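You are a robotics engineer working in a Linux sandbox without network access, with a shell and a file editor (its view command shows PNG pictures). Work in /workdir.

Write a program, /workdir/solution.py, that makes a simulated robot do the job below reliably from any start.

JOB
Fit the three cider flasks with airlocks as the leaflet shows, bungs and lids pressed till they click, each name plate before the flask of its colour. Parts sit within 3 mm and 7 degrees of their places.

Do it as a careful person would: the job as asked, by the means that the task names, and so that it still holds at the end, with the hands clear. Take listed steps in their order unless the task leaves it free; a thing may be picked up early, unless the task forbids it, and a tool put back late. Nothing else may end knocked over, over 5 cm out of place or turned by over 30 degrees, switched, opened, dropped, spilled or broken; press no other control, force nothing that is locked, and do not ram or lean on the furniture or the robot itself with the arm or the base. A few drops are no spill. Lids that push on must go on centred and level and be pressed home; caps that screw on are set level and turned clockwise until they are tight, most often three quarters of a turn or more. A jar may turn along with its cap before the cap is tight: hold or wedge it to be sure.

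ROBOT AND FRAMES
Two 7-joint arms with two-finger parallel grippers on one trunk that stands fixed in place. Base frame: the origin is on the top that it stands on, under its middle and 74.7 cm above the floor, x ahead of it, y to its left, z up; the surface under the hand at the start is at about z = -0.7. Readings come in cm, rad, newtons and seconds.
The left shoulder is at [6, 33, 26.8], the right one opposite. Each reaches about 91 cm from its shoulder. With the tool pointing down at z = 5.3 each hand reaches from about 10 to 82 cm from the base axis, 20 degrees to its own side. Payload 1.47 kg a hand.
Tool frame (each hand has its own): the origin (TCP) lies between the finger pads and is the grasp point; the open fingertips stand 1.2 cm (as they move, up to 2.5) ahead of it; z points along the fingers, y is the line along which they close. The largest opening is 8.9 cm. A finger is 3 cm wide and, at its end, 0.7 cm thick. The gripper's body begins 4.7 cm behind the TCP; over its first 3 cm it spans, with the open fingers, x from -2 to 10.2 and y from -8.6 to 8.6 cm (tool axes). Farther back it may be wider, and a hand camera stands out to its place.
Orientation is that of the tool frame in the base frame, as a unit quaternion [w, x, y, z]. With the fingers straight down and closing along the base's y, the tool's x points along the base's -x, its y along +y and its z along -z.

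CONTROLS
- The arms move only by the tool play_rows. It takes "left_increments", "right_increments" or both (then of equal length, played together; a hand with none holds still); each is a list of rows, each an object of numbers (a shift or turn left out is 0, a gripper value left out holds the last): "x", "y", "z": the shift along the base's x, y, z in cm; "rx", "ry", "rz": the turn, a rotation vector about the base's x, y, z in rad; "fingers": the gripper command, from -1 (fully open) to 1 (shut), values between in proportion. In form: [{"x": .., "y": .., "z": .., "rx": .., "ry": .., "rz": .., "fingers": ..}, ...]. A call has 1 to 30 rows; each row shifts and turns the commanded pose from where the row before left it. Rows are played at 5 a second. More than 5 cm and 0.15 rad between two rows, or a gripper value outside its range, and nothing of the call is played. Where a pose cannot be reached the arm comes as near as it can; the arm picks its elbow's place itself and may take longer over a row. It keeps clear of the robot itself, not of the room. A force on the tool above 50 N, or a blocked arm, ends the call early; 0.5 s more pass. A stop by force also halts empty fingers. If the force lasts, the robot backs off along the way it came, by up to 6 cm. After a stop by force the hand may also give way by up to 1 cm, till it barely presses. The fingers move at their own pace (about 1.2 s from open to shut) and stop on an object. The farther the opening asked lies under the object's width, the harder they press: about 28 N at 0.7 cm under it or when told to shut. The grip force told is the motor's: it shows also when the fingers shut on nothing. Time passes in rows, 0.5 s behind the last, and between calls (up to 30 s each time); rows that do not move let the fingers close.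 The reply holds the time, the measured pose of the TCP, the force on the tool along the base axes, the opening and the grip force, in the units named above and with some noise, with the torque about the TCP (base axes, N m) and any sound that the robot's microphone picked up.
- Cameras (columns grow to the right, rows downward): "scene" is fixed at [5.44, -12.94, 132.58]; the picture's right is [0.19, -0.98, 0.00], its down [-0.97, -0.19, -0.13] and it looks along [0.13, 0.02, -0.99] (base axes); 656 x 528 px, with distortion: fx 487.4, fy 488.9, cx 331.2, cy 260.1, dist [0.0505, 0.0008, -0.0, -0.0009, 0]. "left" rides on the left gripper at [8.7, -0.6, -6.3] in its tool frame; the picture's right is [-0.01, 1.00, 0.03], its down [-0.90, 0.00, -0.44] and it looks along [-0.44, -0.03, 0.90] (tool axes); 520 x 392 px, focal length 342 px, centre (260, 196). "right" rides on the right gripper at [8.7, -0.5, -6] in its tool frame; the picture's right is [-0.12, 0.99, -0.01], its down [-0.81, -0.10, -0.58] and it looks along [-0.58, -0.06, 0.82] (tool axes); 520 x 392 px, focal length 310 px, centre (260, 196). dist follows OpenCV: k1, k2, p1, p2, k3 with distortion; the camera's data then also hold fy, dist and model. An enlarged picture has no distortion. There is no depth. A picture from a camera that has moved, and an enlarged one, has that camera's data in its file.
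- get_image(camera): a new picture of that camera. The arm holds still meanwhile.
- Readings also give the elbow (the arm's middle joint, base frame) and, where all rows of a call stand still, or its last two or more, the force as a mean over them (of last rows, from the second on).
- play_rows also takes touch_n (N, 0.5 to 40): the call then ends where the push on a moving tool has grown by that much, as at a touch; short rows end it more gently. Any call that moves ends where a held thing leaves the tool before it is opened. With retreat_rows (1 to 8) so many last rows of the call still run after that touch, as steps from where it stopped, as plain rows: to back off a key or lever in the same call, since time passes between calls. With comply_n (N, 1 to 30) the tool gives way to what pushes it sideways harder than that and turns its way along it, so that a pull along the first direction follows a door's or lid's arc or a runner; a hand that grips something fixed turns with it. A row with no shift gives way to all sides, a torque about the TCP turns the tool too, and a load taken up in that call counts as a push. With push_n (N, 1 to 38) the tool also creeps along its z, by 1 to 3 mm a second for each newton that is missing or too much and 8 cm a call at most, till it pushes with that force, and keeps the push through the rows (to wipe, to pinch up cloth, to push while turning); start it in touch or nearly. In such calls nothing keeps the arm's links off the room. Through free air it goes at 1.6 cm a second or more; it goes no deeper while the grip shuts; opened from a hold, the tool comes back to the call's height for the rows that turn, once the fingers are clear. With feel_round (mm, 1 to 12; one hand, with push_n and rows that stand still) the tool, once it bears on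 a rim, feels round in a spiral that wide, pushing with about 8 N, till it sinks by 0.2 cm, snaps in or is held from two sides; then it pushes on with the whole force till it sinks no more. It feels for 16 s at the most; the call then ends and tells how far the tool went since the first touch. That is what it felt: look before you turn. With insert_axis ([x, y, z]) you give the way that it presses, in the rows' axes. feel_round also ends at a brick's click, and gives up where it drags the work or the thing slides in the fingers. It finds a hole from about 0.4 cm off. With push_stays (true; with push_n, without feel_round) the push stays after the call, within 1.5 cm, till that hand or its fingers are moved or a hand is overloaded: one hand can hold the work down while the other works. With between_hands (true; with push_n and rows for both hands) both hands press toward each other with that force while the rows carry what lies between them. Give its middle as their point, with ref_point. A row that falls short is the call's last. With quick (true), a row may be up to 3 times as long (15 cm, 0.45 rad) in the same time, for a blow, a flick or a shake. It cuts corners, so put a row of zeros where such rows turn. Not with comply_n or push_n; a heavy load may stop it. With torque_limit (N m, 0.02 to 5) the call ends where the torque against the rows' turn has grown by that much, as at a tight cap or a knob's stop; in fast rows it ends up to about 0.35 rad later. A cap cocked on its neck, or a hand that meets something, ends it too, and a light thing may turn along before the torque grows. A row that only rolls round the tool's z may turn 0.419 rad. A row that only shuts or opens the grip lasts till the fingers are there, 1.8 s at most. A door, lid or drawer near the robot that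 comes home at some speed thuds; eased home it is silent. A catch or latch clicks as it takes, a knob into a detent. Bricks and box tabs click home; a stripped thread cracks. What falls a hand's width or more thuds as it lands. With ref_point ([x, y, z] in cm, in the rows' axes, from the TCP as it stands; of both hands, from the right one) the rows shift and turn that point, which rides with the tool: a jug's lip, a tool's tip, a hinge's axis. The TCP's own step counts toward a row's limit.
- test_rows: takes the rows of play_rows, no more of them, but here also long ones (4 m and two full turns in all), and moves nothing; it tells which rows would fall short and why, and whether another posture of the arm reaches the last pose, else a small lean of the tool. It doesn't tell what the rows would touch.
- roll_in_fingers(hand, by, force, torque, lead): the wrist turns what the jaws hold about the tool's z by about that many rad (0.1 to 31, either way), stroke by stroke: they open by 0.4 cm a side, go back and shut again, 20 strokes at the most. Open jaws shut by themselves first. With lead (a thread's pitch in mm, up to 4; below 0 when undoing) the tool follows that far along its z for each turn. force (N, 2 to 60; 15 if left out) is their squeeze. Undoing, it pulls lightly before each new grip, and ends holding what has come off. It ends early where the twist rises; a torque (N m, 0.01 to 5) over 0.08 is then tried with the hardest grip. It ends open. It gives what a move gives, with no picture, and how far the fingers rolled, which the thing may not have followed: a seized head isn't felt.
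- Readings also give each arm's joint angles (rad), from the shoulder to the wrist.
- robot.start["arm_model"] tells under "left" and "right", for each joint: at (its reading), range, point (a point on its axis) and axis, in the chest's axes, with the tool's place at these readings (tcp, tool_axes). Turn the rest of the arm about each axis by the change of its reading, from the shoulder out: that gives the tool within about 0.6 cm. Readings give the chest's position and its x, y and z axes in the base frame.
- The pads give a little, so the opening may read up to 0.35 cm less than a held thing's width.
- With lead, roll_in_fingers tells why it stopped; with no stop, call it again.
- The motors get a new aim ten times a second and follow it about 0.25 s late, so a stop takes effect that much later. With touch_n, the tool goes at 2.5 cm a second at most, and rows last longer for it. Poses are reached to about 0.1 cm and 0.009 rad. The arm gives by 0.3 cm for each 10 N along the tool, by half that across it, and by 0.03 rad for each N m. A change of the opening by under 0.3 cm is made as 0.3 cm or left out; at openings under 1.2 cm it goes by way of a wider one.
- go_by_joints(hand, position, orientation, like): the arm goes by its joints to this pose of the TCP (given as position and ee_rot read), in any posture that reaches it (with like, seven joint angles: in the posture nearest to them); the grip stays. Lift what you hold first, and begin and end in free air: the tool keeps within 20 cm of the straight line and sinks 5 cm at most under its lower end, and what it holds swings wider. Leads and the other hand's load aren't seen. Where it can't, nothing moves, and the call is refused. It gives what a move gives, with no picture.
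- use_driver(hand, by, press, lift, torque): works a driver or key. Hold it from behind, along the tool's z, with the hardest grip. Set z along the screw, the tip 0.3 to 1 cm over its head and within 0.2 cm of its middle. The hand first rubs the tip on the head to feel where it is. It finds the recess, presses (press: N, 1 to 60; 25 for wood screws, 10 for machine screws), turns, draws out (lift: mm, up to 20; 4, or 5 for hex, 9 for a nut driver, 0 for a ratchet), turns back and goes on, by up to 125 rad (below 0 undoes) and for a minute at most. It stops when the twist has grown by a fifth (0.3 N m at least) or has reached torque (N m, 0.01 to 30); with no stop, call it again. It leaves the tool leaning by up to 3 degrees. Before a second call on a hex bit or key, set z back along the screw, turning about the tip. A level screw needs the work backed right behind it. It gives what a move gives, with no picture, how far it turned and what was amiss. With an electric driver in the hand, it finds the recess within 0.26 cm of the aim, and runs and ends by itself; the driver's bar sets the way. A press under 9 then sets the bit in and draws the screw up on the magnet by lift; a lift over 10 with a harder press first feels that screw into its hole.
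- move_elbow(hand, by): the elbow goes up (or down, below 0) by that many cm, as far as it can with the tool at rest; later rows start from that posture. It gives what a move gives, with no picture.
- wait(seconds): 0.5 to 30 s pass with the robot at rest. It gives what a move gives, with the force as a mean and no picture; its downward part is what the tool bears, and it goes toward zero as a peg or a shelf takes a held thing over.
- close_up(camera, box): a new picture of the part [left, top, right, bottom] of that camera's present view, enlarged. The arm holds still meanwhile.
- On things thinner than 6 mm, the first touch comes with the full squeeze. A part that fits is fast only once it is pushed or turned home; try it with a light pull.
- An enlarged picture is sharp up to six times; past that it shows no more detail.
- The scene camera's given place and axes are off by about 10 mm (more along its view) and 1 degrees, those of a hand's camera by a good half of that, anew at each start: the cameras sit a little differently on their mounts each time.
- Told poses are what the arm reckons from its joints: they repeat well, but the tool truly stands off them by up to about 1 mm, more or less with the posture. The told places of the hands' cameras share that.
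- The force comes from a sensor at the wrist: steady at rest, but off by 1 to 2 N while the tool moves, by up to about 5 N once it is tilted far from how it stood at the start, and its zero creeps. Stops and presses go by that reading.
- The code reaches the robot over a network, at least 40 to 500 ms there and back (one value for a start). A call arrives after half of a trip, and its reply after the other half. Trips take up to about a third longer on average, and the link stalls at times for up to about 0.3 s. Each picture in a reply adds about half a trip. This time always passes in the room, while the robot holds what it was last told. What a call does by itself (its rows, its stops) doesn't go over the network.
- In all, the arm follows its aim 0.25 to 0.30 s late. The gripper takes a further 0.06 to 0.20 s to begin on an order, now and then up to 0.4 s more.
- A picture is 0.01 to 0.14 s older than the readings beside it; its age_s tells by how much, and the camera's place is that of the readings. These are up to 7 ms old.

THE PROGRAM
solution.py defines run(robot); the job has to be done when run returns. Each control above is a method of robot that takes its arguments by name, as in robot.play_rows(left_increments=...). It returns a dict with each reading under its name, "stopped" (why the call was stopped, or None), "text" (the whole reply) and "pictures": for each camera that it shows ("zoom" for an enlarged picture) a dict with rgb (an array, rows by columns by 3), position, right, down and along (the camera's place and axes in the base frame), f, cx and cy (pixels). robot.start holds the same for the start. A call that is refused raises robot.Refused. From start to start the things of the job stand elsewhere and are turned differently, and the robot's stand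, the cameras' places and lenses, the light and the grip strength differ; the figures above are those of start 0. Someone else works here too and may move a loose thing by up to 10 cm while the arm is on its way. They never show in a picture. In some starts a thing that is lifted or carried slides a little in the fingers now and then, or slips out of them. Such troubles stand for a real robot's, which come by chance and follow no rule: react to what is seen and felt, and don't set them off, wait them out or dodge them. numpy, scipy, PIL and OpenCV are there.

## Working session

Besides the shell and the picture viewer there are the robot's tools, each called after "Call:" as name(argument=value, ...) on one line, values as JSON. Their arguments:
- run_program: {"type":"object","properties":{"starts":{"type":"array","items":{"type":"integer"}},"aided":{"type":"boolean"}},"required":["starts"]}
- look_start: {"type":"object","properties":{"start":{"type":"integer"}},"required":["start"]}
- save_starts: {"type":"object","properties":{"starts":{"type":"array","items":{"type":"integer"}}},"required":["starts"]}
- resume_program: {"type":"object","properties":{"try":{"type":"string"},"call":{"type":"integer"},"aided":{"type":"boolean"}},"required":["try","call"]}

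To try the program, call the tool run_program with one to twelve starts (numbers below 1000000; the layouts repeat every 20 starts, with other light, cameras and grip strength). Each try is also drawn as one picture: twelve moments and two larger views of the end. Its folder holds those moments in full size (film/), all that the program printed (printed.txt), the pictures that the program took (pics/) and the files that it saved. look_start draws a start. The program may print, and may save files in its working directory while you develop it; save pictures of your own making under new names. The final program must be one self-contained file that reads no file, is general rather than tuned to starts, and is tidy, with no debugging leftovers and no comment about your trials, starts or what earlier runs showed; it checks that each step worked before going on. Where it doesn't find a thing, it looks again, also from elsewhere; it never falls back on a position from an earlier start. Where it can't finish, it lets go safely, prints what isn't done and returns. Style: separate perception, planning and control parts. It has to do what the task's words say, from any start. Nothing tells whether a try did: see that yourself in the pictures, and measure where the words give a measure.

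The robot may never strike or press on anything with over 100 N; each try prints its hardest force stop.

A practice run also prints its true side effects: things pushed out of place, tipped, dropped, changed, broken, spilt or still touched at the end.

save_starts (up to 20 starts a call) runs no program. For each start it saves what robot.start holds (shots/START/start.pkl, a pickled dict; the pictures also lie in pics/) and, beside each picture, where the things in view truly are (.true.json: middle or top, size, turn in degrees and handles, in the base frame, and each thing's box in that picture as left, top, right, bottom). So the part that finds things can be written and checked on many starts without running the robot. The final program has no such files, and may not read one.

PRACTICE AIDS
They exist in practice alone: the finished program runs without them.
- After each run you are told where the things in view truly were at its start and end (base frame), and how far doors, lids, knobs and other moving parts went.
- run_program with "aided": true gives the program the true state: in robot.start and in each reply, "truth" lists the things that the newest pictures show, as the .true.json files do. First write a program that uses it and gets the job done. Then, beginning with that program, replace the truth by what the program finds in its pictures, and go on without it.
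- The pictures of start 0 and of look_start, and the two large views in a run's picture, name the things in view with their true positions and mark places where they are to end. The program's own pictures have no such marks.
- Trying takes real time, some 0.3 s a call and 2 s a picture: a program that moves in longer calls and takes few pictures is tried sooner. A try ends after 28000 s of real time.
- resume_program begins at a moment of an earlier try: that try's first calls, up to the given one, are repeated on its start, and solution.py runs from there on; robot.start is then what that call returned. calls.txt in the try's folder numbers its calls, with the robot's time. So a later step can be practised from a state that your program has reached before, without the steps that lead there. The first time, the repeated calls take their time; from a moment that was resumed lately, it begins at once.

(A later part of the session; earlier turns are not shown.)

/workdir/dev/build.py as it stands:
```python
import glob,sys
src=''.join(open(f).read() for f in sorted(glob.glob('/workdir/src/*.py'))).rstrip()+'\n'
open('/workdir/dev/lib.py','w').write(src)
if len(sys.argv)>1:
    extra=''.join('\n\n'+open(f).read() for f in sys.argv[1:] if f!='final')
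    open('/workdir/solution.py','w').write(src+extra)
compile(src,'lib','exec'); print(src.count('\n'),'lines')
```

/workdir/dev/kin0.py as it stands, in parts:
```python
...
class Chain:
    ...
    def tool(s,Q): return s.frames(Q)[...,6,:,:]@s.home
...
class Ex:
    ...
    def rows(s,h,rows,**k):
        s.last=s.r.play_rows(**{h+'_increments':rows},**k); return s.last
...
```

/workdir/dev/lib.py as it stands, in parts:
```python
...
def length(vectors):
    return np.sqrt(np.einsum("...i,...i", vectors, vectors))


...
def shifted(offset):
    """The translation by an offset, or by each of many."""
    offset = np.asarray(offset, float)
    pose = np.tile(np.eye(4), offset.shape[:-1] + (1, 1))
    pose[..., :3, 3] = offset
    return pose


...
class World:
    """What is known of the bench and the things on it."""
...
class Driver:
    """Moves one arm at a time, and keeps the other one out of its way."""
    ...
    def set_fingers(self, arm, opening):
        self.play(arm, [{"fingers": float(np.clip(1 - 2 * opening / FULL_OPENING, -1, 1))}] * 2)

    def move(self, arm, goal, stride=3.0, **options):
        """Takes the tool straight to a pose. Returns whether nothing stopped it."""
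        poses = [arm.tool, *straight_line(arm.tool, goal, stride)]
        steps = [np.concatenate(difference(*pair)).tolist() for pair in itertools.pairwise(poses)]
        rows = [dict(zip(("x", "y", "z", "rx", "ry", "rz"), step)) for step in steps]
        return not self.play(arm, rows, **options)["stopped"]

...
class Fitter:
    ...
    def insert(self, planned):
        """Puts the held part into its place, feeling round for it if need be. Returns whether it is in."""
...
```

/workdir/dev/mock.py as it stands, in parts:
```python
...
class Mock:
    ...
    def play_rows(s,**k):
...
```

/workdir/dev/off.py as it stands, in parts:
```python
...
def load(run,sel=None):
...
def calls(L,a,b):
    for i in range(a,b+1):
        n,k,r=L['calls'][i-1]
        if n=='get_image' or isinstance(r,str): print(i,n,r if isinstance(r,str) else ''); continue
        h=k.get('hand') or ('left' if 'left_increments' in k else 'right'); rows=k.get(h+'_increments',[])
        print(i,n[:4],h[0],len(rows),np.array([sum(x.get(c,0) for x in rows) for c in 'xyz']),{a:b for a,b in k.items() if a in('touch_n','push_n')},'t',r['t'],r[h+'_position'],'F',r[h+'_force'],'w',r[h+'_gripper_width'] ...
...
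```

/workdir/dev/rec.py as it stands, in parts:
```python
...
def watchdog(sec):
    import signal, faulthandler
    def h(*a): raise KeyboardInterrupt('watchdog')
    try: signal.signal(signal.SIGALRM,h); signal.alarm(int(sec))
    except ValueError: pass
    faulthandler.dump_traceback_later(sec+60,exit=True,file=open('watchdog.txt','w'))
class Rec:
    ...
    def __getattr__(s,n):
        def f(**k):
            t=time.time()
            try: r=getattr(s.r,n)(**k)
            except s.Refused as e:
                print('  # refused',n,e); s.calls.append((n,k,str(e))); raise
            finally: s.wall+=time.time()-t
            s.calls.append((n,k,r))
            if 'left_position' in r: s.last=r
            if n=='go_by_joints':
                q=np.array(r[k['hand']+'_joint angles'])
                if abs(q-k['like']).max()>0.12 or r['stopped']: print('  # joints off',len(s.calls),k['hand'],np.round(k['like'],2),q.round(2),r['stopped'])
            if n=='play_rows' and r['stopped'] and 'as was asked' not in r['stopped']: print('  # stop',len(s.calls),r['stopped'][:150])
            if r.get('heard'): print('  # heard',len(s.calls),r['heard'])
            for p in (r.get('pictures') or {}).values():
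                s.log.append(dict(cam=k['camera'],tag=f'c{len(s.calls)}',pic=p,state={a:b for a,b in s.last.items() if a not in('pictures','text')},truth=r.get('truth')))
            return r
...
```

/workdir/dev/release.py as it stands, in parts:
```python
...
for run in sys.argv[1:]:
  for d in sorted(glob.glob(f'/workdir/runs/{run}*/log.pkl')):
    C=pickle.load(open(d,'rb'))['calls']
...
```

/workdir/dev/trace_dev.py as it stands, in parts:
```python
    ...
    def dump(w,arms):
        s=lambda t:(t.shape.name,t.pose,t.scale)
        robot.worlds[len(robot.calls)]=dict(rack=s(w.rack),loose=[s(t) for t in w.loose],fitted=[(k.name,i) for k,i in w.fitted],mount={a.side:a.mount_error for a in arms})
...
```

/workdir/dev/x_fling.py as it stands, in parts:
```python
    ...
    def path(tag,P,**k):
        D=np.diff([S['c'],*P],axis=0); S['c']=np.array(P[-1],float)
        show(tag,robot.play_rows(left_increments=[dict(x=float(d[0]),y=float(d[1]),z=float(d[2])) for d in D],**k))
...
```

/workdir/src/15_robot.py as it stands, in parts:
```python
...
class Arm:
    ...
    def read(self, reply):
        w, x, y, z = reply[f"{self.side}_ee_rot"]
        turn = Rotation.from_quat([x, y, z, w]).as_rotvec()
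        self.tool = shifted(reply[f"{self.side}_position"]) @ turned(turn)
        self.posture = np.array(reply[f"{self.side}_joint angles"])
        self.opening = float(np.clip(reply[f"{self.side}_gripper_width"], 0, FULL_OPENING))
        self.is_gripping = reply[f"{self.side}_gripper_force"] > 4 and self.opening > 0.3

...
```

```bash
cd /workdir/dev; cat > t9.py <<'E'
from off import *
np.set_printoptions(formatter={'float':lambda x:'%+.2f'%x}); rows=[]
for run in sys.argv[1:]:
  for d in sorted(glob.glob(f'/workdir/runs/{run}*/log.pkl')):
    C=pickle.load(open(d,'rb'))['calls']
    for i,(n,k,r) in enumerate(C):
        if n!='play_rows' or not isinstance(r,dict) or not isinstance(C[i-1][2],dict) or C[i-1][0]!=n: continue
        h='left' if 'left_increments' in k else 'right'
        if 'fingers' not in k[h+'_increments'][-1]: continue
        p=np.array(r[h+'_position'])
        def tr(j): return {t['name'].split()[-1]:t for t in C[j][2].get('truth') or [] if length((t['centre']-p)[:2])<3 and t['centre'][2]>12}
        a,b=tr(i-1),tr(i)
        if not {'cup','bell'}<=set(a) or 'lid' in a or C[i-1][2][h+'_gripper_force']<5 or r[h+'_gripper_force']>5: continue
        m=p-C[i-1][2][h+'_position']; s=np.subtract(b['bell']['centre'],a['bell']['centre'])
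        rows.append((m[:2],s[:2]))
        if length(m[:2])>.06: print(d.split('start')[1][:3],i+1,m,s)
M=np.array(rows); print(len(M),(M[:,0]*M[:,1]).sum()/(M[:,0]**2).sum(), 'rms no-jump',np.sqrt((M[length(M[:,0])<.03,1]**2).mean()))
E
python t9.py 039 041 042 043 044 045 046 051 054; cat rec.py; sed -n 1,204p ../src/15_robot.py
```

```text
122 396 [-0.06 -0.04 +0.01] [-0.10 +0.00 -0.80]
122 439 [+0.05 -0.07 +0.01] [+0.10 -0.10 -0.80]
128 337 [+0.09 +0.03 +0.01] [+0.10 +0.10 -0.60]
129 430 [-0.01 -0.08 +0.01] [+0.10 -0.10 -0.80]
132 488 [-0.02 -0.10 -0.04] [+0.00 -0.10 -0.70]
136 552 [-0.02 +0.10 -0.01] [+0.00 +0.10 -0.80]
124 392 [+0.02 -0.11 +0.01] [+0.00 +0.00 -0.70]
124 424 [+0.11 -0.06 +0.00] [+0.20 +0.00 -0.70]
126 304 [-0.08 +0.04 -0.04] [+0.00 +0.00 -0.80]
126 334 [-0.09 +0.06 +0.00] [-0.10 +0.00 -0.80]
133 316 [+0.15 +0.00 +0.00] [+0.20 +0.00 -0.70]
134 368 [-0.01 +0.10 -0.02] [+0.00 +0.10 -0.70]
131 308 [+0.07 +0.04 +0.00] [+0.10 +0.00 -0.50]
135 438 [-0.02 +0.10 +0.00] [+0.00 +0.10 -0.80]
135 465 [-0.01 -0.10 +0.01] [+0.00 -0.10 -0.80]
135 494 [+0.09 -0.02 -0.01] [+0.20 +0.00 -0.90]
137 360 [+0.08 -0.02 -0.10] [+0.10 +0.00 -0.70]
138 326 [-0.12 +0.06 +0.02] [-0.10 +0.00 -0.70]
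138 360 [-0.05 -0.10 -0.01] [-0.10 -0.10 -0.70]
139 419 [-0.11 -0.01 +0.01] [-0.10 +0.00 -0.80]
92/ 323 [-0.04 -0.09 -0.02] [+0.00 +0.00 -0.70]
201 433 [-0.11 -0.06 -0.01] [-0.10 +0.00 -0.80]
202 329 [-0.10 +0.02 -0.03] [-0.10 +0.00 -0.90]
202 368 [-0.11 +0.04 -0.02] [+0.00 +0.10 -0.90]
211 382 [+0.00 +0.06 +0.06] [+0.00 +0.10 -0.80]
212 551 [-0.04 +0.07 -0.08] [-0.10 +0.10 -0.80]
215 400 [+0.02 -0.10 +0.11] [+0.00 -0.10 -0.70]
220 468 [+0.00 +0.10 +0.00] [+0.00 +0.10 -0.80]
235 399 [-0.07 +0.10 -0.02] [-0.10 +0.10 -0.70]
135 0.9512341962673072 rms no-jump 0.03553345272593513
import pickle, time, numpy as np, cv2
def watchdog(sec):
    import signal, faulthandler
    def h(*a): raise KeyboardInterrupt('watchdog')
    try: signal.signal(signal.SIGALRM,h); signal.alarm(int(sec))
    except ValueError: pass
    faulthandler.dump_traceback_later(sec+60,exit=True,file=open('watchdog.txt','w'))
class Rec:
    """records every call and reply"""
    def __init__(s,r):
        s.r=r; s.start=r.start; s.Refused=r.Refused; s.calls=[]; s.last=r.start; s.log=[]; s.wall=0; s.t0=time.time(); s.resumed=None
        if r.start.get('t',1)>0.5:
            s.resumed=R=pickle.load(open('/workdir/tmp/resume.pkl','rb')); s.calls=[('old',{},'')]*R['call']
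            s.start={**R['start'],**s.wait(seconds=0.5)}; s.start['pictures']={c:s.get_image(camera=c)['pictures'][c] for c in('left','right')}
    def __getattr__(s,n):
        def f(**k):
            t=time.time()
            try: r=getattr(s.r,n)(**k)
            except s.Refused as e:
                print('  # refused',n,e); s.calls.append((n,k,str(e))); raise
            finally: s.wall+=time.time()-t
            s.calls.append((n,k,r))
            if 'left_position' in r: s.last=r
            if n=='go_by_joints':
                q=np.array(r[k['hand']+'_joint angles'])
                if abs(q-k['like']).max()>0.12 or r['stopped']: print('  # joints off',len(s.calls),k['hand'],np.round(k['like'],2),q.round(2),r['stopped'])
            if n=='play_rows' and r['stopped'] and 'as was asked' not in r['stopped']: print('  # stop',len(s.calls),r['stopped'][:150])
            if r.get('heard'): print('  # heard',len(s.calls),r['heard'])
            for p in (r.get('pictures') or {}).values():
                s.log.append(dict(cam=k['camera'],tag=f'c{len(s.calls)}',pic=p,state={a:b for a,b in s.last.items() if a not in('pictures','text')},truth=r.get('truth')))
            return r
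        return f
    def save(s):
        print(f'  # calls {len(s.calls)} pics {len(s.log)} sim {s.last["t"]:.0f} robot wall {s.wall:.0f} own {time.time()-s.t0-s.wall:.0f}')
        pickle.dump(dict(start=s.start,log=s.log,calls=s.calls,worlds=s.__dict__.get('worlds')),open('log.pkl','wb'))
# ======================================================================================
# Models: the robot
# ======================================================================================

FULL_OPENING = 8.88
PAD_WIDTH = 3.1
PAD_GIVE = 0.19  # how much less than the width of a held part the opening reads
EDGE_ON_WIDTH = 1.5  # of a held part that is thinner than this, the camera sees only an edge


def beads(start, end, radius, count):
    """A row of spheres, each a centre and a radius."""
    return np.column_stack([np.linspace(start, end, count), np.full(count, radius)])


# The links of the right arm, pointing straight up, from its shoulder; each with the joint before it.
# The left arm is its mirror image.
LINKS = (
    (0, beads((0, 0, -8), (0, 0, -4), 5.2, 2)),
    (0, beads((0, 0, 0), (0, 0, 0), 6.2, 1)),
    (0, beads((0, 3.5, -3.5), (0, 3.5, -3.5), 5.0, 1)),
    (1, beads((0, 6.5, 0), (0, 7.5, 9), 5.0, 3)),
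    (1, beads((0, 4.5, 12), (0, 0, 18), 5.0, 3)),
    (2, beads((0.5, 0, 23), (5.25, 1, 29.3), 4.9, 3)),
    (3, beads((5.25, -3, 29.3), (5.25, -7, 29.3), 4.9, 2)),
    (3, beads((1, -7, 32), (-2.5, -2, 41), 4.9, 3)),
    (4, beads((-2.5, 0, 45), (-2.5, 0, 49), 4.5, 2)),
    (4, beads((-2.5, -4, 54), (-2.5, -6, 63.5), 4.0, 3)),
    (5, beads((-2.5, -2, 63.5), (-2.5, 1, 63.5), 4.4, 2)),
    (5, beads((-10.1, 0, 62), (-10.1, 0, 71), 4.4, 4)),
)
MAST = np.vstack([beads((-2, 0, 14), (-14, 0, 72), 3.0, 16), beads((-14, 0, 80), (-14, 0, 80), 8.5, 1)])
MAST_FOOT = Shape("foot of the mast", [drum(11.2, (-1, 4.0)), drum(9.0, (4.0, 9.0)),
                                       box((-16.0, 7.5), around(0, 5.6), (8.2, 11.4))])
ARM_FOOT = Shape("foot of an arm", [box((-9.6, 8.3), around(0, 13.4), (-1, 0)), drum(12.6, (0, 1.6)),
                                    drum(9.8, (1.6, 17.0)), box((-11.0, 0), around(0, 5.0), (0, 8.0))])
# The robot lets no hand come nearer to the foot of an arm than this.
ARM_GUARD = Shape("guard", [drum(13.5, (-1, 10.5), x=1.9), drum(14.8, (-1, 19.0))])


def finger_swing(opening):
    """The angle of the parallel links that carry a finger."""
    return np.arcsin((opening / 2 - 0.9) / 5.5)


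def fingertip(opening):
    """How far the fingertips stand ahead of the TCP."""
    return 5.5 * np.cos(finger_swing(opening)) - 3.0


def finger_shape(opening):
    """The two fingers in the tool frame."""
    half, tip = opening / 2, fingertip(opening)
    solids = []
    for side in (-1, 1):
        solids.append(box(around(0, PAD_WIDTH), (side * half, side * (half + 0.7)), (tip - 4.6, tip)))
        solids.append(box(around(0, 1.8), (side * (half + 0.1), side * (half + 1.35)), (tip - 5.4, tip - 0.9)))
    return Shape("fingers", solids)


def hand_spheres(opening, mount):
    """Spheres that cover the gripper and its camera, in the tool frame."""
    half, tip, swing = opening / 2, fingertip(opening), finger_swing(opening) + 0.5
    knuckle = np.array([0, 3.5 + 4.7 * np.sin(swing), 4.7 * np.cos(swing) - 9.1])
    side = np.vstack(
        [beads((x, half + 0.35, tip - 0.35), (x, half + 0.35, tip - 4.2), 0.37, 5) for x in (-1.2, 1.2)]
        + [beads((0, half + 0.35, tip - 0.35), (0, half + 0.35, tip - 0.35), 0.37, 1),
           beads((0, half + 0.7, tip - 1.5), (0, half + 0.7, tip - 3.5), 0.7, 3),
           beads((0, half + 1.1, tip - 4.6), (0, half + 2.6, tip - 6.1), 0.9, 2),
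           beads(knuckle, (0, 3.5, -9.1), 0.8, 4),
           beads((0, 2.6, -7.2), (0, 2.6, -9.5), 2.6, 2)])
    lens = carried(mount, (0, 0, -2.3))
    return np.vstack([side, side * (1, -1, 1, 1),
                      beads((0, 0, -7.0), (0, 0, -7.0), 2.5, 1),
                      beads((0, 0, -11.5), (0, 0, -17), 4.2, 3),
                      beads((-3.7, 0, -9.5), (-3.7, 0, -10.3), 2.1, 2),
                      beads(lens, lens, 2.5, 1),
                      beads((4.5, 0, -11.7), (7.5, 0, -9.8), 0.9, 3)])


def carried_spheres(pose, spheres):
    centres = carried(pose, spheres[:, :3])
    return np.concatenate([centres, np.broadcast_to(spheres[:, 3:], centres.shape[:-1] + (1,))], axis=-1)


def camera_pose(picture):
    return from_axes([picture["right"], picture["down"], picture["along"]], picture["position"])


class Arm:
    """The kinematics of an arm, its camera's mount and its latest readings."""

    def __init__(self, side, start):
        self.side = side
        self.read(start)
        model, chest = start["arm_model"][side], np.array(start["chest position"])
        self.lowest, self.highest = np.transpose(model["range"])
        undone, axes, pivots = np.eye(4), [], []
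        for point, axis, angle in zip(model["point"], model["axis"], model["at"]):
            pivots.append(carried(undone, chest + point))
            axes.append(unit(undone[:3, :3] @ axis))
            undone = shifted(pivots[-1]) @ turned(axes[-1], -angle) @ shifted(-pivots[-1]) @ undone
        self.axes, self.pivots, self.shoulder = np.array(axes), np.array(pivots), pivots[0]
        self.senses = np.sign(self.axes.sum(axis=1))
        self.upright_tool = undone @ from_axes(model["tool_axes"], chest + model["tcp"])
        self.twists = np.zeros((7, 4, 4))
        self.twists[:, :3, :3] = np.cross(np.eye(3), self.axes[:, None])
        self.twists[:, :3, 3] = np.cross(self.pivots, self.axes)
        self.mount = inverse(self.tool) @ camera_pose(start["pictures"][side])
        self.mount_error = np.eye(4)
        self.parking = self.posture
        self.shunned = []  # postures in which a step has lately failed
        self.trail = []  # the postures from which it has set out on long moves
        self.way_back = []  # the tool poses by which it has come down from cruise level
        self.load = None  # the part in its fingers, in the tool frame

    def read(self, reply):
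        w, x, y, z = reply[f"{self.side}_ee_rot"]
        turn = Rotation.from_quat([x, y, z, w]).as_rotvec()
        self.tool = shifted(reply[f"{self.side}_position"]) @ turned(turn)
        self.posture = np.array(reply[f"{self.side}_joint angles"])
        self.opening = float(np.clip(reply[f"{self.side}_gripper_width"], 0, FULL_OPENING))
        self.is_gripping = reply[f"{self.side}_gripper_force"] > 4 and self.opening > 0.3

    @property
    def heading(self):
        """How far inward the hand stands from straight ahead of the shoulder, in degrees."""
        x, y, _ = self.tool[:3, 3] - self.shoulder
        return np.degrees(np.arctan2(y, x)) * self.senses[0]

    def frames(self, postures):
        """How each link is displaced from where it is when the arm points straight up."""
        angles = np.asarray(postures)[..., None, None]
        frames = np.eye(4) + np.sin(angles) * self.twists + (1 - np.cos(angles)) * (self.twists @ self.twists)
        for joint in range(1, 7):
            frames[..., joint, :, :] = frames[..., joint - 1, :, :] @ frames[..., joint, :, :]
        return frames

    def tool_at(self, postures):
        return self.frames(postures)[..., 6, :, :] @ self.upright_tool

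    def link_spheres(self, postures):
        frames = self.frames(postures) @ shifted(self.shoulder)
        mirror = (1, self.senses[0], 1, 1)
        return np.concatenate([carried_spheres(frames[..., joint, :, :], row * mirror) for joint, row in LINKS], -2)

    def spheres(self, posture):
        hand = carried_spheres(self.tool_at(posture), hand_spheres(self.opening, self.mount))
        return np.vstack([self.link_spheres(posture), hand])

    def slack(self, postures):
        """How far the joint nearest to the end of its range is from it."""
        return np.minimum(postures - self.lowest, self.highest - postures).min(axis=-1)

    def follow(self, posture, poses):
        """The postures of least joint motion along tool poses, or None if one is out of reach."""
        postures = []
        for pose in poses:
            for _ in range(8):
                frames = self.frames(posture)
                tool = frames[6] @ self.upright_tool
                shift, turn = difference(tool, pose)
                error = np.concatenate([shift / 30, turn])
                if length(error) < 2e-3:
                    break
                axes = np.einsum("jab,jb->ja", frames[:, :3, :3], self.axes)
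                pivots = np.einsum("jab,jb->ja", frames[:, :3, :3], self.pivots) + frames[:, :3, 3]
                rates = np.hstack([np.cross(axes, tool[:3, 3] - pivots) / 30, axes])
                step = rates @ np.linalg.solve(rates.T @ rates + 1e-3 * np.eye(6), error)
                posture = posture + step / max(1.0, np.abs(step).max() / 0.15)
            else:
                return None
            postures.append(posture)
        return np.array(postures)

    def solve(self, poses, swivels=24):
        """Postures that reach tool poses, each with the index of its pose.

        The last joint is sampled; the other six then follow in closed form.
        """
        upper, fore = self.pivots[3] - self.shoulder, self.pivots[4] - self.pivots[3]
        hands = np.asarray(poses) @ inverse(self.upright_tool)
        x, y, _ = (carried(inverse(hands), self.shoulder) - self.pivots[6]).T
        index, swivel, wrist_side, shoulder_side = (
            grid.ravel() for grid in np.meshgrid(np.arange(len(hands)), full_circle(swivels), (-1, 1), (-1, 1)))
        q7 = swivel - np.arctan2(y, x)[index]
        wrists = hands[index] @ shifted(self.pivots[6]) @ turned(Z, -q7) @ shifted(-self.pivots[6])
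        span = carried(wrists, self.pivots[4]) - self.shoulder
        bend = (length(span) ** 2 - upper @ upper - fore @ fore) / (2 * length(upper) * length(fore))
        q4 = np.arctan2(upper[0], upper[2]) - np.arctan2(fore[0], fore[2]) + np.arccos(np.clip(bend, -1, 1))
        in_forearm = carried(turned(Y, -q4), upper) + fore
        x, y, z = np.einsum("nba,nb->an", wrists[:, :3, :3], span)
        lean = in_forearm[:, 2] / np.hypot(x, z)
        q6 = wrist_side * np.arccos(np.clip(lean, -1, 1)) - np.arctan2(x, z)
        q5 = np.arctan2(0, in_forearm[:, 0]) - np.arctan2(y, x * np.cos(q6) + z * np.sin(q6))
        rest = wrists @ turned(Y, -q6) @ turned(Z, -q5) @ turned(Y, -q4)
        q1 = np.arctan2(shoulder_side * rest[:, 1, 2], shoulder_side * rest[:, 0, 2])
        q2 = shoulder_side * np.arccos(np.clip(rest[:, 2, 2], -1, 1))
        q3 = np.arctan2(shoulder_side * rest[:, 2, 1], -shoulder_side * rest[:, 2, 0])
        postures = wrapped(np.column_stack([q1, q2, q3, q4, q5, q6, q7]) * self.senses)
        valid = (np.abs(bend) < 1) & (np.abs(lean) < 1) & (self.slack(postures) > 0)
        return postures[valid], index[valid]
```

```bash
cd /workdir
cat > dev/x_jump.py <<'E'
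def run(robot):
    import sys,pickle; sys.path.insert(0,'/workdir/dev')
    from rec import watchdog
    watchdog(700); rng=np.random.default_rng(0); out=[]
    def play(rows): return robot.play_rows(left_increments=rows,right_increments=rows)
    V=dict(a=lambda v:[{'fingers':v}]*2,b=lambda v:[{'fingers':v}],c=lambda v:[{'fingers':v,'z':1e-3},{'z':-1e-3}],d=lambda v:[{},{'fingers':v}],e=lambda v:[{}]*3,f=lambda v:[{'fingers':v,'z':.02},{'z':-.02}])
    v=0.0; play([{'fingers':v}]*2)
    try:
        for t in range(22):
            for k,f in V.items():
                play([dict(zip('xyz',rng.normal(0,.05,3).tolist()))]); r0=play([dict(x=0.,y=0.,z=0.)])
                if k!='e': v=-0.16-v
                r1=play(f(v))
                for h in('left','right'): out.append((k,h,np.subtract(r1[h+'_position'],r0[h+'_position']),np.subtract(r1[h+'_joint angles'],r0[h+'_joint angles']),r1['t']-r0['t'],r1[h+'_gripper_width']-r0[h+'_gripper_width']))
    finally:
        pickle.dump(out,open('jump.pkl','wb'))
        for k in V:
            M=np.array([length(o[2]) for o in out if o[0]==k]); print(k,len(M),(M>.03).sum(),(M>.06).sum(),np.mean([o[4] for o in out if o[0]==k]).round(2),np.mean([abs(o[5]) for o in out if o[0]==k]).round(2))
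E
python dev/build.py dev/x_jump.py
```

```text
2550 lines
```

Call:
run_program(starts=[0], aided=true)

```text
start 0: the program ran to its end; ended at 409 s after 397 calls; force stops 0; side effects: none; picture: runs/055_start0/film.png
truly, at the start (base frame, cm): airlock cup middle [12.2, 18.9, 3.5], turned -90.0 degrees; airlock bell middle [51.8, -4.0, 1.3], turned 164.0 degrees; red name plate middle [46.0, -51.7, 2.4], turned 125.0 degrees; airlock cup middle [20.2, 29.0, 3.5], turned -64.0 degrees; airlock bell middle [20.0, 3.9, 1.3], turned 67.0 degrees; yellow name plate middle [50.8, -58.5, 2.4], turned 124.0 degrees; airlock cup middle [40.7, 14.2, 3.5], turned -90.0 degrees; airlock bell middle [47.5, -73.9, 1.3], turned -82.0 degrees; green name plate middle [55.7, -65.3, 2.4], turned 125.0 degrees; rubber bung middle [44.6, 23.0, 0.9], turned 4.0 degrees; airlock lid middle [61.2, -28.2, 0.6], turned 39.0 degrees; rubber bung middle [50.4, 15.3, 0.9], turned -137.0 degrees; airlock lid middle [39.5, 5.9, 0.6], turned 137.0 degrees; rubber bung middle [65.4, -35.5, 0.9], turned 60.0 degrees; airlock lid middle [63.3, -53.7, 0.6], turned -141.0 degrees; airlock rest middle [28.9, 11.3, 0.8], turned -80.0 degrees
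truly, at the end (base frame, cm): airlock cup middle [12.2, 18.9, 3.5], turned -90.0 degrees; airlock bell middle [51.8, -4.0, 1.3], turned 164.0 degrees; red name plate middle [46.0, -51.7, 2.4], turned 125.0 degrees; airlock cup middle [20.2, 29.0, 3.5], turned -64.0 degrees; airlock bell middle [20.0, 3.9, 1.3], turned 67.0 degrees; yellow name plate middle [50.8, -58.5, 2.4], turned 124.0 degrees; airlock cup middle [40.7, 14.2, 3.5], turned -90.0 degrees; airlock bell middle [47.5, -73.9, 1.3], turned -82.0 degrees; green name plate middle [55.7, -65.3, 2.4], turned 125.0 degrees; rubber bung middle [44.6, 23.0, 0.9], turned 4.0 degrees; airlock lid middle [61.2, -28.2, 0.6], turned 39.0 degrees; rubber bung middle [50.4, 15.3, 0.9], turned -137.0 degrees; airlock lid middle [39.5, 5.9, 0.6], turned 137.0 degrees; rubber bung middle [65.4, -35.5, 0.9], turned 60.0 degrees; airlock lid middle [63.3, -53.7, 0.6], turned -141.0 degrees; airlock rest middle [28.9, 11.3, 0.8], turned -80.0 degrees
a 44 11 6 1.4 0.71
b 44 6 6 1.19 0.71
c 44 6 3 1.39 0.71
d 44 11 10 1.37 0.71
e 44 0 0 1.26 0.0
f 44 7 6 1.41 0.71
```

```bash
cd /workdir; python - <<'E'
import pickle,numpy as np
np.set_printoptions(formatter={'float':lambda x:'%+.2f'%x})
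O=pickle.load(open('runs/055_start0/jump.pkl','rb'))
for o in O:
    if o[1]=='left' and (np.abs(o[2]).max()>.025 or np.abs(o[3]).max()>.0015): print(o[0],o[1][0],o[2],np.int32(np.round(1000*o[3])))
E
cat > dev/x_jump.py <<'E'
def run(robot):
    import sys,pickle; sys.path.insert(0,'/workdir/dev')
    from rec import watchdog
    watchdog(700); rng=np.random.default_rng(1); out=[]
    def play(rows): return robot.play_rows(left_increments=rows,right_increments=rows)
    v=0.0; r0=play([{'fingers':v}]*2); K='nudge still same1 same2 tiny ch1 ch2 ch3 still2'.split()
    try:
        for t in range(24):
            for k in K:
                if k[:2]=='ch': v=-0.16-v
                if k=='tiny': v+=.004*(-1)**t
                r1=play([dict(zip('xyz',rng.normal(0,.05,3).tolist()))] if k=='nudge' else [{}] if 'still' in k else [{'fingers':v}])
                for h in('left','right'): out.append((k,h,np.subtract(r1[h+'_position'],r0[h+'_position']),np.subtract(r1[h+'_joint angles'],r0[h+'_joint angles']),r1['t']-r0['t'],r1[h+'_gripper_width']-r0[h+'_gripper_width'],r1[h+'_position']))
                r0=r1
    finally:
        pickle.dump(out,open('jump.pkl','wb'))
        for k in K:
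            M=np.array([length(o[2]) for o in out if o[0]==k]); print(k,len(M),(M>.03).sum(),(M>.06).sum(),np.mean([o[4] for o in out if o[0]==k]).round(2),np.mean([abs(o[5]) for o in out if o[0]==k]).round(2))
E
python dev/build.py dev/x_jump.py
```

```text
b l [+0.00 -0.01 +0.00] [ 0  0  0  0  0 -2  0]
c l [+0.03 +0.01 +0.01] [ 2  2  0 -1  0  0  2]
d l [+0.01 +0.08 +0.02] [-2  0 -2  0  0  0 -2]
b l [+0.01 +0.00 +0.00] [0 0 0 1 2 0 0]
c l [+0.00 +0.00 +0.00] [0 0 0 2 0 0 0]
f l [+0.00 -0.01 +0.00] [ 0  0  0  0  0  0 -2]
d l [-0.02 -0.02 -0.09] [ 0  0  0  3  2 -3  0]
f l [+0.00 +0.01 +0.09] [ 0  2  0 -4  0  2  0]
f l [+0.00 +0.00 +0.00] [ 0  0 -2  0  0  0  0]
f l [+0.01 +0.01 -0.04] [ 0  0 -2  2  0 -1  0]
d l [-0.06 +0.07 -0.03] [ 0 -2 -2  4  0 -2 -4]
e l [+0.00 +0.00 -0.01] [0 0 0 2 0 0 0]
c l [+0.00 +0.03 +0.00] [0 0 0 0 0 0 0]
a l [+0.01 +0.01 -0.12] [ 0 -1 -2  5  0 -2 -1]
a l [+0.00 +0.00 -0.01] [ 0  0  0  0  0 -2  0]
b l [+0.00 +0.00 -0.01] [0 0 0 2 0 0 0]
c l [+0.03 +0.01 +0.04] [ 0  2  0 -4  0  1  2]
f l [-0.03 +0.09 -0.02] [ 0  0  0  0  0  0 -2]
c l [+0.00 +0.00 -0.01] [ 0  0  0  0  0  0 -2]
d l [+0.00 +0.00 -0.01] [0 0 0 2 0 0 0]
f l [+0.00 +0.00 -0.01] [ 0  0  0  0  0 -2  0]
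c l [-0.09 -0.05 -0.05] [ 0 -3 -2  5  2  0 -1]
a l [-0.03 -0.01 -0.01] [ 2 -2  0  2  0  0  0]
d l [+0.00 +0.01 -0.01] [0 0 0 2 0 0 0]
f l [+0.00 +0.00 +0.00] [0 0 0 2 0 0 0]
c l [-0.01 +0.02 -0.11] [ 2 -2 -2  5  0 -4  0]
d l [+0.00 +0.00 +0.00] [ 0 -2  0  0  0  0  0]
f l [-0.10 -0.01 +0.00] [ 0 -6 -2  3  2  0 -1]
2550 lines
```

Call:
run_program(starts=[0], aided=true)

```text
start 0: the program ran to its end; ended at 220 s after 217 calls; force stops 0; side effects: none; picture: runs/056_start0/film.png
truly, at the start (base frame, cm): airlock cup middle [12.2, 18.9, 3.5], turned -90.0 degrees; airlock bell middle [51.8, -4.0, 1.3], turned 164.0 degrees; red name plate middle [46.0, -51.7, 2.4], turned 125.0 degrees; airlock cup middle [20.2, 29.0, 3.5], turned -64.0 degrees; airlock bell middle [20.0, 3.9, 1.3], turned 67.0 degrees; yellow name plate middle [50.8, -58.5, 2.4], turned 124.0 degrees; airlock cup middle [40.7, 14.2, 3.5], turned -90.0 degrees; airlock bell middle [47.5, -73.9, 1.3], turned -82.0 degrees; green name plate middle [55.7, -65.3, 2.4], turned 125.0 degrees; rubber bung middle [44.6, 23.0, 0.9], turned 4.0 degrees; airlock lid middle [61.2, -28.2, 0.6], turned 39.0 degrees; rubber bung middle [50.4, 15.3, 0.9], turned -137.0 degrees; airlock lid middle [39.5, 5.9, 0.6], turned 137.0 degrees; rubber bung middle [65.4, -35.5, 0.9], turned 60.0 degrees; airlock lid middle [63.3, -53.7, 0.6], turned -141.0 degrees; airlock rest middle [28.9, 11.3, 0.8], turned -80.0 degrees
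truly, at the end (base frame, cm): airlock cup middle [12.2, 18.9, 3.5], turned -90.0 degrees; airlock bell middle [51.8, -4.0, 1.3], turned 164.0 degrees; red name plate middle [46.0, -51.7, 2.4], turned 125.0 degrees; airlock cup middle [20.2, 29.0, 3.5], turned -64.0 degrees; airlock bell middle [20.0, 3.9, 1.3], turned 67.0 degrees; yellow name plate middle [50.8, -58.5, 2.4], turned 124.0 degrees; airlock cup middle [40.7, 14.2, 3.5], turned -90.0 degrees; airlock bell middle [47.5, -73.9, 1.3], turned -82.0 degrees; green name plate middle [55.7, -65.3, 2.4], turned 125.0 degrees; rubber bung middle [44.6, 23.0, 0.9], turned 4.0 degrees; airlock lid middle [61.2, -28.2, 0.6], turned 39.0 degrees; rubber bung middle [50.4, 15.3, 0.9], turned -137.0 degrees; airlock lid middle [39.5, 5.9, 0.6], turned 137.0 degrees; rubber bung middle [65.4, -35.5, 0.9], turned 60.0 degrees; airlock lid middle [63.3, -53.7, 0.6], turned -141.0 degrees; airlock rest middle [28.9, 11.3, 0.8], turned -80.0 degrees
nudge 48 25 25 0.88 0.0
still 48 3 0 0.85 0.0
same1 48 0 0 0.88 0.0
same2 48 0 0 0.88 0.0
tiny 48 0 0 0.87 0.0
ch1 48 10 7 1.28 1.14
ch2 48 2 2 1.26 1.15
ch3 48 1 0 1.32 1.15
still2 48 0 0 0.87 0.0
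```

```bash
cd /workdir; cat > dev/x_jump.py <<'E'
def run(robot):
    import sys,pickle; sys.path.insert(0,'/workdir/dev')
    from rec import watchdog
    watchdog(700); rng=np.random.default_rng(1); out=[]
    d=Driver(robot,World()); L,R=d.arms
    for a,p in((L,(44.6,23.0,2.9)),(R,(51.8,-4.0,3.3))):
        d.move(a,shifted(np.add(p,(0,0,12))-a.tool[:3,3])@a.tool); d.set_fingers(a,6); d.move(a,shifted(-12*Z)@a.tool,1.0); d.set_fingers(a,1.7); d.move(a,shifted(20*Z)@a.tool); print(a.opening,a.is_gripping)
    def play(rows): return robot.play_rows(left_increments=rows,right_increments=rows)
    F=lambda w:1-2*w/8.88
    w=1.7; r0=play([{}]); K='nudge still ch1 ch2 ch3 nudgech ch4'.split()
    try:
        for t in range(30):
            for k in K:
                row=dict(zip('xyz',rng.normal(0,.05,3).tolist())) if 'nudge' in k else {}
                if 'ch' in k: w=3.0-w; row['fingers']=F(w)
                r1=play([row])
                for h in('left','right'): out.append((k,h,np.subtract(r1[h+'_position'],r0[h+'_position']),np.subtract(r1[h+'_joint angles'],r0[h+'_joint angles']),r1['t']-r0['t'],r1[h+'_gripper_width']-r0[h+'_gripper_width'],r1[h+'_position'],r1[h+'_gripper_force'],row))
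                r0=r1
    finally:
        pickle.dump(out,open('jump.pkl','wb'))
        for h in('left','right'):
          for k in K:
            O=[o for o in out if o[:2]==(k,h)]; M=np.array([length(o[2]) for o in O]); print(h,k,len(M),(M>.03).sum(),(M>.06).sum(),np.mean([o[4] for o in O]).round(2),np.mean([abs(o[5]) for o in O]).round(2),O[-1][7],O[-2][7])
E
python dev/build.py dev/x_jump.py
```

```text
2550 lines
```

Call:
run_program(starts=[0], aided=true)

```text
start 0: the program ran to its end; ended at 207 s after 221 calls; force stops 0; side effects: tf bung is still touched; tf bell is still touched; picture: runs/057_start0/film.png
truly, at the start (base frame, cm): airlock cup middle [12.2, 18.9, 3.5], turned -90.0 degrees; airlock bell middle [51.8, -4.0, 1.3], turned 164.0 degrees; red name plate middle [46.0, -51.7, 2.4], turned 125.0 degrees; airlock cup middle [20.2, 29.0, 3.5], turned -64.0 degrees; airlock bell middle [20.0, 3.9, 1.3], turned 67.0 degrees; yellow name plate middle [50.8, -58.5, 2.4], turned 124.0 degrees; airlock cup middle [40.7, 14.2, 3.5], turned -90.0 degrees; airlock bell middle [47.5, -73.9, 1.3], turned -82.0 degrees; green name plate middle [55.7, -65.3, 2.4], turned 125.0 degrees; rubber bung middle [44.6, 23.0, 0.9], turned 4.0 degrees; airlock lid middle [61.2, -28.2, 0.6], turned 39.0 degrees; rubber bung middle [50.4, 15.3, 0.9], turned -137.0 degrees; airlock lid middle [39.5, 5.9, 0.6], turned 137.0 degrees; rubber bung middle [65.4, -35.5, 0.9], turned 60.0 degrees; airlock lid middle [63.3, -53.7, 0.6], turned -141.0 degrees; airlock rest middle [28.9, 11.3, 0.8], turned -80.0 degrees
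truly, at the end (base frame, cm): airlock cup middle [12.2, 18.9, 3.5], turned -90.0 degrees; airlock bell middle [51.8, -4.0, 20.7], turned 164.0 degrees; red name plate middle [46.0, -51.7, 2.4], turned 125.0 degrees; airlock cup middle [20.2, 29.0, 3.5], turned -64.0 degrees; airlock bell middle [20.0, 3.9, 1.3], turned 67.0 degrees; yellow name plate middle [50.8, -58.5, 2.4], turned 124.0 degrees; airlock cup middle [40.7, 14.2, 3.5], turned -90.0 degrees; airlock bell middle [47.5, -73.9, 1.3], turned -82.0 degrees; green name plate middle [55.7, -65.3, 2.4], turned 125.0 degrees; rubber bung middle [44.5, 23.0, 20.3], turned 2.0 degrees; airlock lid middle [61.2, -28.2, 0.6], turned 39.0 degrees; rubber bung middle [50.4, 15.3, 0.9], turned -137.0 degrees; airlock lid middle [39.5, 5.9, 0.6], turned 137.0 degrees; rubber bung middle [65.4, -35.5, 0.9], turned 60.0 degrees; airlock lid middle [63.3, -53.7, 0.6], turned -141.0 degrees; leaflet middle [66.7, 23.3, 13.7], turned -80.0 degrees
3.81 True
2.67 True
left nudge 30 19 19 0.86 0.0 28.0 28.1
left still 30 1 1 0.87 0.0 28.1 28.0
left ch1 30 0 0 0.87 0.0 27.6 27.3
left ch2 30 0 0 0.87 0.0 27.7 28.4
left ch3 30 0 0 0.87 0.0 27.5 28.3
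left nudgech 30 14 14 0.9 0.0 28.1 27.7
left ch4 30 0 0 0.88 0.0 27.1 28.3
right nudge 30 14 14 0.86 0.0 25.2 24.7
right still 30 2 0 0.87 0.0 24.9 25.3
right ch1 30 0 0 0.87 0.0 25.2 25.7
right ch2 30 0 0 0.87 0.0 25.0 25.2
right ch3 30 0 0 0.87 0.0 25.0 24.9
right nudgech 30 18 18 0.9 0.0 25.3 25.3
right ch4 30 0 0 0.88 0.0 24.9 25.5
```

```bash
cd /workdir; python - <<'E'
import pickle,numpy as np
np.set_printoptions(formatter={'float':lambda x:'%+.2f'%x})
O=pickle.load(open('runs/056_start0/jump.pkl','rb'))
rng=np.random.default_rng(1); cmd=np.zeros(3); p0=None
for l,r in zip(O[::2],O[1::2]):
    if p0 is None: p0=[np.array(o[6])-o[2] for o in (l,r)]
    n=rng.normal(0,.05,3) if l[0]=='nudge' else np.zeros(3); cmd=cmd+n
    if l[0]=='nudge' or max(np.abs(o[2]).max() for o in(l,r))>.025: print('%-6s'%l[0],n,cmd,'| L',l[2],'err',l[6]-p0[0]-cmd,np.int32(np.round(l[3]/.00234)),'| R',r[2],'err',r[6]-p0[1]-cmd)
E
```

```text
nudge  [+0.02 +0.04 +0.02] [+0.02 +0.04 +0.02] | L [-0.03 +0.10 +0.00] err [-0.05 +0.06 -0.02] [ 0  0  0 -1  0  0 -1] | R [+0.00 +0.00 +0.00] err [-0.02 -0.04 -0.02]
nudge  [-0.07 +0.05 +0.02] [-0.05 +0.09 +0.04] | L [-0.02 +0.01 +0.11] err [-0.00 +0.00 +0.05] [ 0  0  0 -1  0  1  0] | R [-0.03 +0.10 +0.09] err [+0.02 +0.01 +0.04]
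ch2    [+0.00 +0.00 +0.00] [-0.05 +0.09 +0.04] | L [+0.00 +0.08 -0.01] err [-0.00 +0.08 +0.03] [ 0  1 -1  0  0  0  0] | R [+0.00 +0.00 -0.01] err [+0.03 +0.00 +0.02]
nudge  [-0.03 +0.03 +0.02] [-0.07 +0.12 +0.06] | L [+0.00 +0.00 +0.00] err [+0.02 +0.05 +0.01] [0 0 0 0 0 0 0] | R [+0.00 +0.00 +0.00] err [+0.05 -0.03 +0.00]
ch1    [+0.00 +0.00 +0.00] [-0.07 +0.12 +0.06] | L [-0.03 -0.02 -0.02] err [-0.01 +0.03 -0.01] [ 0 -1  0  0  0  0  0] | R [-0.11 -0.02 +0.01] err [-0.06 -0.05 +0.01]
nudge  [+0.01 +0.00 +0.03] [-0.06 +0.12 +0.08] | L [+0.00 +0.00 +0.00] err [-0.02 +0.03 -0.04] [0 0 0 0 0 0 0] | R [+0.00 +0.00 +0.00] err [-0.07 -0.04 -0.02]
ch1    [+0.00 +0.00 +0.00] [-0.06 +0.12 +0.08] | L [+0.00 +0.01 +0.10] err [-0.02 +0.04 +0.06] [ 0  0  0 -1  0  1  0] | R [+0.03 +0.01 +0.01] err [-0.04 -0.03 -0.01]
nudge  [-0.04 -0.01 -0.02] [-0.10 +0.11 +0.06] | L [+0.00 +0.00 +0.00] err [+0.02 +0.04 +0.07] [0 0 0 0 0 0 0] | R [+0.00 +0.00 +0.00] err [-0.00 -0.02 -0.00]
nudge  [+0.03 +0.00 -0.01] [-0.07 +0.11 +0.05] | L [+0.00 +0.00 +0.00] err [-0.01 +0.04 +0.07] [0 0 0 0 0 0 0] | R [+0.00 +0.00 +0.00] err [-0.03 -0.02 +0.00]
nudge  [-0.04 -0.01 +0.00] [-0.11 +0.10 +0.05] | L [+0.00 +0.00 +0.00] err [+0.03 +0.04 +0.05] [0 0 0 0 0 0 0] | R [+0.00 +0.00 +0.00] err [+0.01 -0.02 -0.01]
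ch1    [+0.00 +0.00 +0.00] [-0.11 +0.10 +0.05] | L [-0.06 +0.01 -0.06] err [-0.03 +0.05 +0.00] [ 0 -1 -1  0  1  0 -1] | R [+0.00 +0.00 +0.00] err [+0.01 -0.02 -0.01]
nudge  [-0.01 +0.06 +0.05] [-0.12 +0.16 +0.10] | L [-0.01 +0.10 +0.12] err [-0.03 +0.08 +0.07] [ 0  1  0 -2 -1  1 -1] | R [+0.01 +0.11 +0.12] err [+0.03 +0.03 +0.05]
nudge  [-0.14 -0.09 -0.01] [-0.26 +0.07 +0.09] | L [-0.08 -0.13 -0.02] err [+0.03 +0.03 +0.03] [ 0 -2  0  1  1  0  0] | R [-0.21 -0.15 -0.02] err [-0.04 -0.04 +0.01]
nudge  [-0.02 +0.01 +0.01] [-0.28 +0.08 +0.10] | L [+0.00 +0.00 +0.00] err [+0.05 +0.02 +0.01] [0 0 0 0 0 0 0] | R [+0.00 +0.00 +0.00] err [-0.02 -0.04 -0.01]
ch1    [+0.00 +0.00 +0.00] [-0.28 +0.08 +0.10] | L [-0.11 -0.03 -0.01] err [-0.06 -0.01 +0.00] [ 0 -2 -1  2  0  0 -1] | R [+0.00 +0.00 -0.01] err [-0.02 -0.04 -0.02]
nudge  [+0.11 -0.06 -0.02] [-0.17 +0.02 +0.08] | L [+0.10 +0.03 +0.01] err [-0.07 +0.08 +0.02] [ 1  2  1 -1  0  0  1] | R [+0.10 +0.03 +0.02] err [-0.03 +0.05 +0.02]
ch1    [+0.00 +0.00 +0.00] [-0.17 +0.02 +0.08] | L [+0.00 -0.01 -0.01] err [-0.07 +0.08 +0.01] [1 0 0 0 0 0 0] | R [+0.04 -0.10 -0.02] err [+0.01 -0.05 +0.00]
nudge  [+0.10 +0.03 +0.03] [-0.07 +0.06 +0.11] | L [+0.10 -0.02 +0.01] err [-0.07 +0.02 -0.01] [ 0  1  0 -2 -1  0  1] | R [+0.08 +0.11 +0.01] err [-0.01 +0.02 -0.03]
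still  [+0.00 +0.00 +0.00] [-0.07 +0.06 +0.11] | L [-0.01 +0.01 -0.01] err [-0.08 +0.03 -0.02] [0 0 0 0 1 0 0] | R [+0.02 -0.02 +0.05] err [+0.01 +0.00 +0.02]
ch1    [+0.00 +0.00 +0.00] [-0.07 +0.06 +0.11] | L [+0.09 +0.04 +0.00] err [+0.01 +0.07 -0.02] [ 0  2  0 -1 -1  1  1] | R [+0.00 +0.01 +0.00] err [+0.01 +0.00 +0.02]
nudge  [-0.03 -0.08 +0.01] [-0.09 -0.03 +0.12] | L [-0.09 -0.15 +0.03] err [-0.06 +0.01 -0.01] [ 1 -2  0  2  1  0  0] | R [-0.02 -0.10 +0.01] err [+0.01 -0.02 +0.01]
ch2    [+0.00 +0.00 +0.00] [-0.09 -0.03 +0.12] | L [+0.01 +0.02 +0.07] err [-0.04 +0.03 +0.06] [ 0  0  0 -1  0  1  0] | R [-0.01 +0.00 +0.00] err [+0.00 -0.02 +0.01]
nudge  [+0.01 -0.06 -0.03] [-0.09 -0.09 +0.09] | L [-0.01 -0.01 -0.13] err [-0.05 +0.08 -0.04] [ 0  0  0  1  0 -2  0] | R [+0.00 +0.00 +0.00] err [-0.00 +0.04 +0.03]
still  [+0.00 +0.00 +0.00] [-0.09 -0.09 +0.09] | L [-0.01 +0.00 +0.03] err [-0.06 +0.08 -0.01] [0 0 0 0 0 0 0] | R [+0.01 +0.00 +0.00] err [+0.01 +0.04 +0.03]
nudge  [-0.00 -0.05 -0.00] [-0.09 -0.14 +0.08] | L [+0.05 -0.13 +0.11] err [-0.01 -0.01 +0.09] [ 0  0  1 -1  0  2  0] | R [+0.05 -0.10 -0.01] err [+0.05 -0.01 +0.02]
nudge  [+0.00 +0.00 -0.03] [-0.09 -0.13 +0.06] | L [+0.00 +0.00 +0.00] err [-0.02 -0.01 +0.09] [0 0 0 0 0 0 0] | R [+0.00 +0.00 +0.00] err [+0.04 -0.01 +0.03]
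ch1    [+0.00 +0.00 +0.00] [-0.09 -0.13 +0.06] | L [-0.03 +0.02 -0.13] err [-0.05 +0.01 -0.04] [ 0 -1 -1  2  0 -2  0] | R [+0.00 +0.00 +0.00] err [+0.04 -0.01 +0.03]
nudge  [+0.03 +0.04 +0.02] [-0.06 -0.09 +0.07] | L [+0.03 +0.05 +0.04] err [-0.05 +0.02 -0.02] [ 0  1  0 -2  0  1  0] | R [+0.00 +0.00 +0.00] err [+0.01 -0.05 +0.01]
nudge  [-0.04 +0.04 -0.03] [-0.10 -0.05 +0.05] | L [-0.02 +0.11 +0.02] err [-0.03 +0.07 +0.01] [ 0  0  0 -1  0  0  0] | R [-0.04 +0.10 +0.00] err [+0.01 +0.01 +0.02]
nudge  [+0.04 -0.05 +0.05] [-0.05 -0.11 +0.09] | L [+0.02 -0.11 +0.10] err [-0.06 +0.01 +0.06] [ 0  0  0 -1  0  2  0] | R [+0.01 -0.12 +0.10] err [-0.02 -0.06 +0.07]
still  [+0.00 +0.00 +0.00] [-0.05 -0.11 +0.09] | L [+0.00 +0.01 -0.01] err [-0.06 +0.02 +0.05] [0 0 0 0 0 0 0] | R [-0.02 +0.02 -0.03] err [-0.04 -0.04 +0.04]
nudge  [-0.00 -0.06 -0.02] [-0.06 -0.17 +0.08] | L [+0.00 +0.00 +0.00] err [-0.05 +0.08 +0.05] [0 0 0 0 0 0 0] | R [+0.00 +0.00 +0.00] err [-0.03 +0.02 +0.04]
nudge  [+0.00 +0.01 -0.05] [-0.05 -0.16 +0.03] | L [+0.01 -0.01 -0.12] err [-0.05 +0.05 -0.03] [ 0  0  0  2  0 -2  0] | R [-0.01 +0.03 -0.14] err [-0.04 +0.02 -0.07]
ch3    [+0.00 +0.00 +0.00] [-0.05 -0.16 +0.03] | L [+0.00 +0.00 -0.01] err [-0.05 +0.05 -0.03] [0 0 0 0 0 0 0] | R [-0.01 -0.01 +0.03] err [-0.05 +0.01 -0.03]
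nudge  [-0.06 +0.01 -0.02] [-0.11 -0.15 +0.01] | L [+0.00 +0.00 +0.00] err [+0.01 +0.04 -0.01] [0 0 0 0 0 0 0] | R [+0.00 +0.00 +0.00] err [+0.01 -0.00 -0.01]
ch1    [+0.00 +0.00 +0.00] [-0.11 -0.15 +0.01] | L [+0.00 +0.00 +0.00] err [+0.01 +0.04 -0.01] [0 0 0 0 0 0 0] | R [-0.03 -0.01 -0.02] err [-0.02 -0.01 -0.03]
nudge  [+0.01 +0.04 -0.08] [-0.10 -0.11 -0.08] | L [-0.01 +0.10 +0.01] err [-0.02 +0.09 +0.08] [0 0 0 0 0 0 0] | R [+0.00 +0.00 +0.00] err [-0.03 -0.05 +0.05]
nudge  [+0.01 +0.06 -0.01] [-0.08 -0.05 -0.09] | L [+0.00 +0.00 +0.00] err [-0.04 +0.02 +0.07] [0 0 0 0 0 0 0] | R [-0.01 +0.12 +0.02] err [-0.06 +0.01 +0.07]
```

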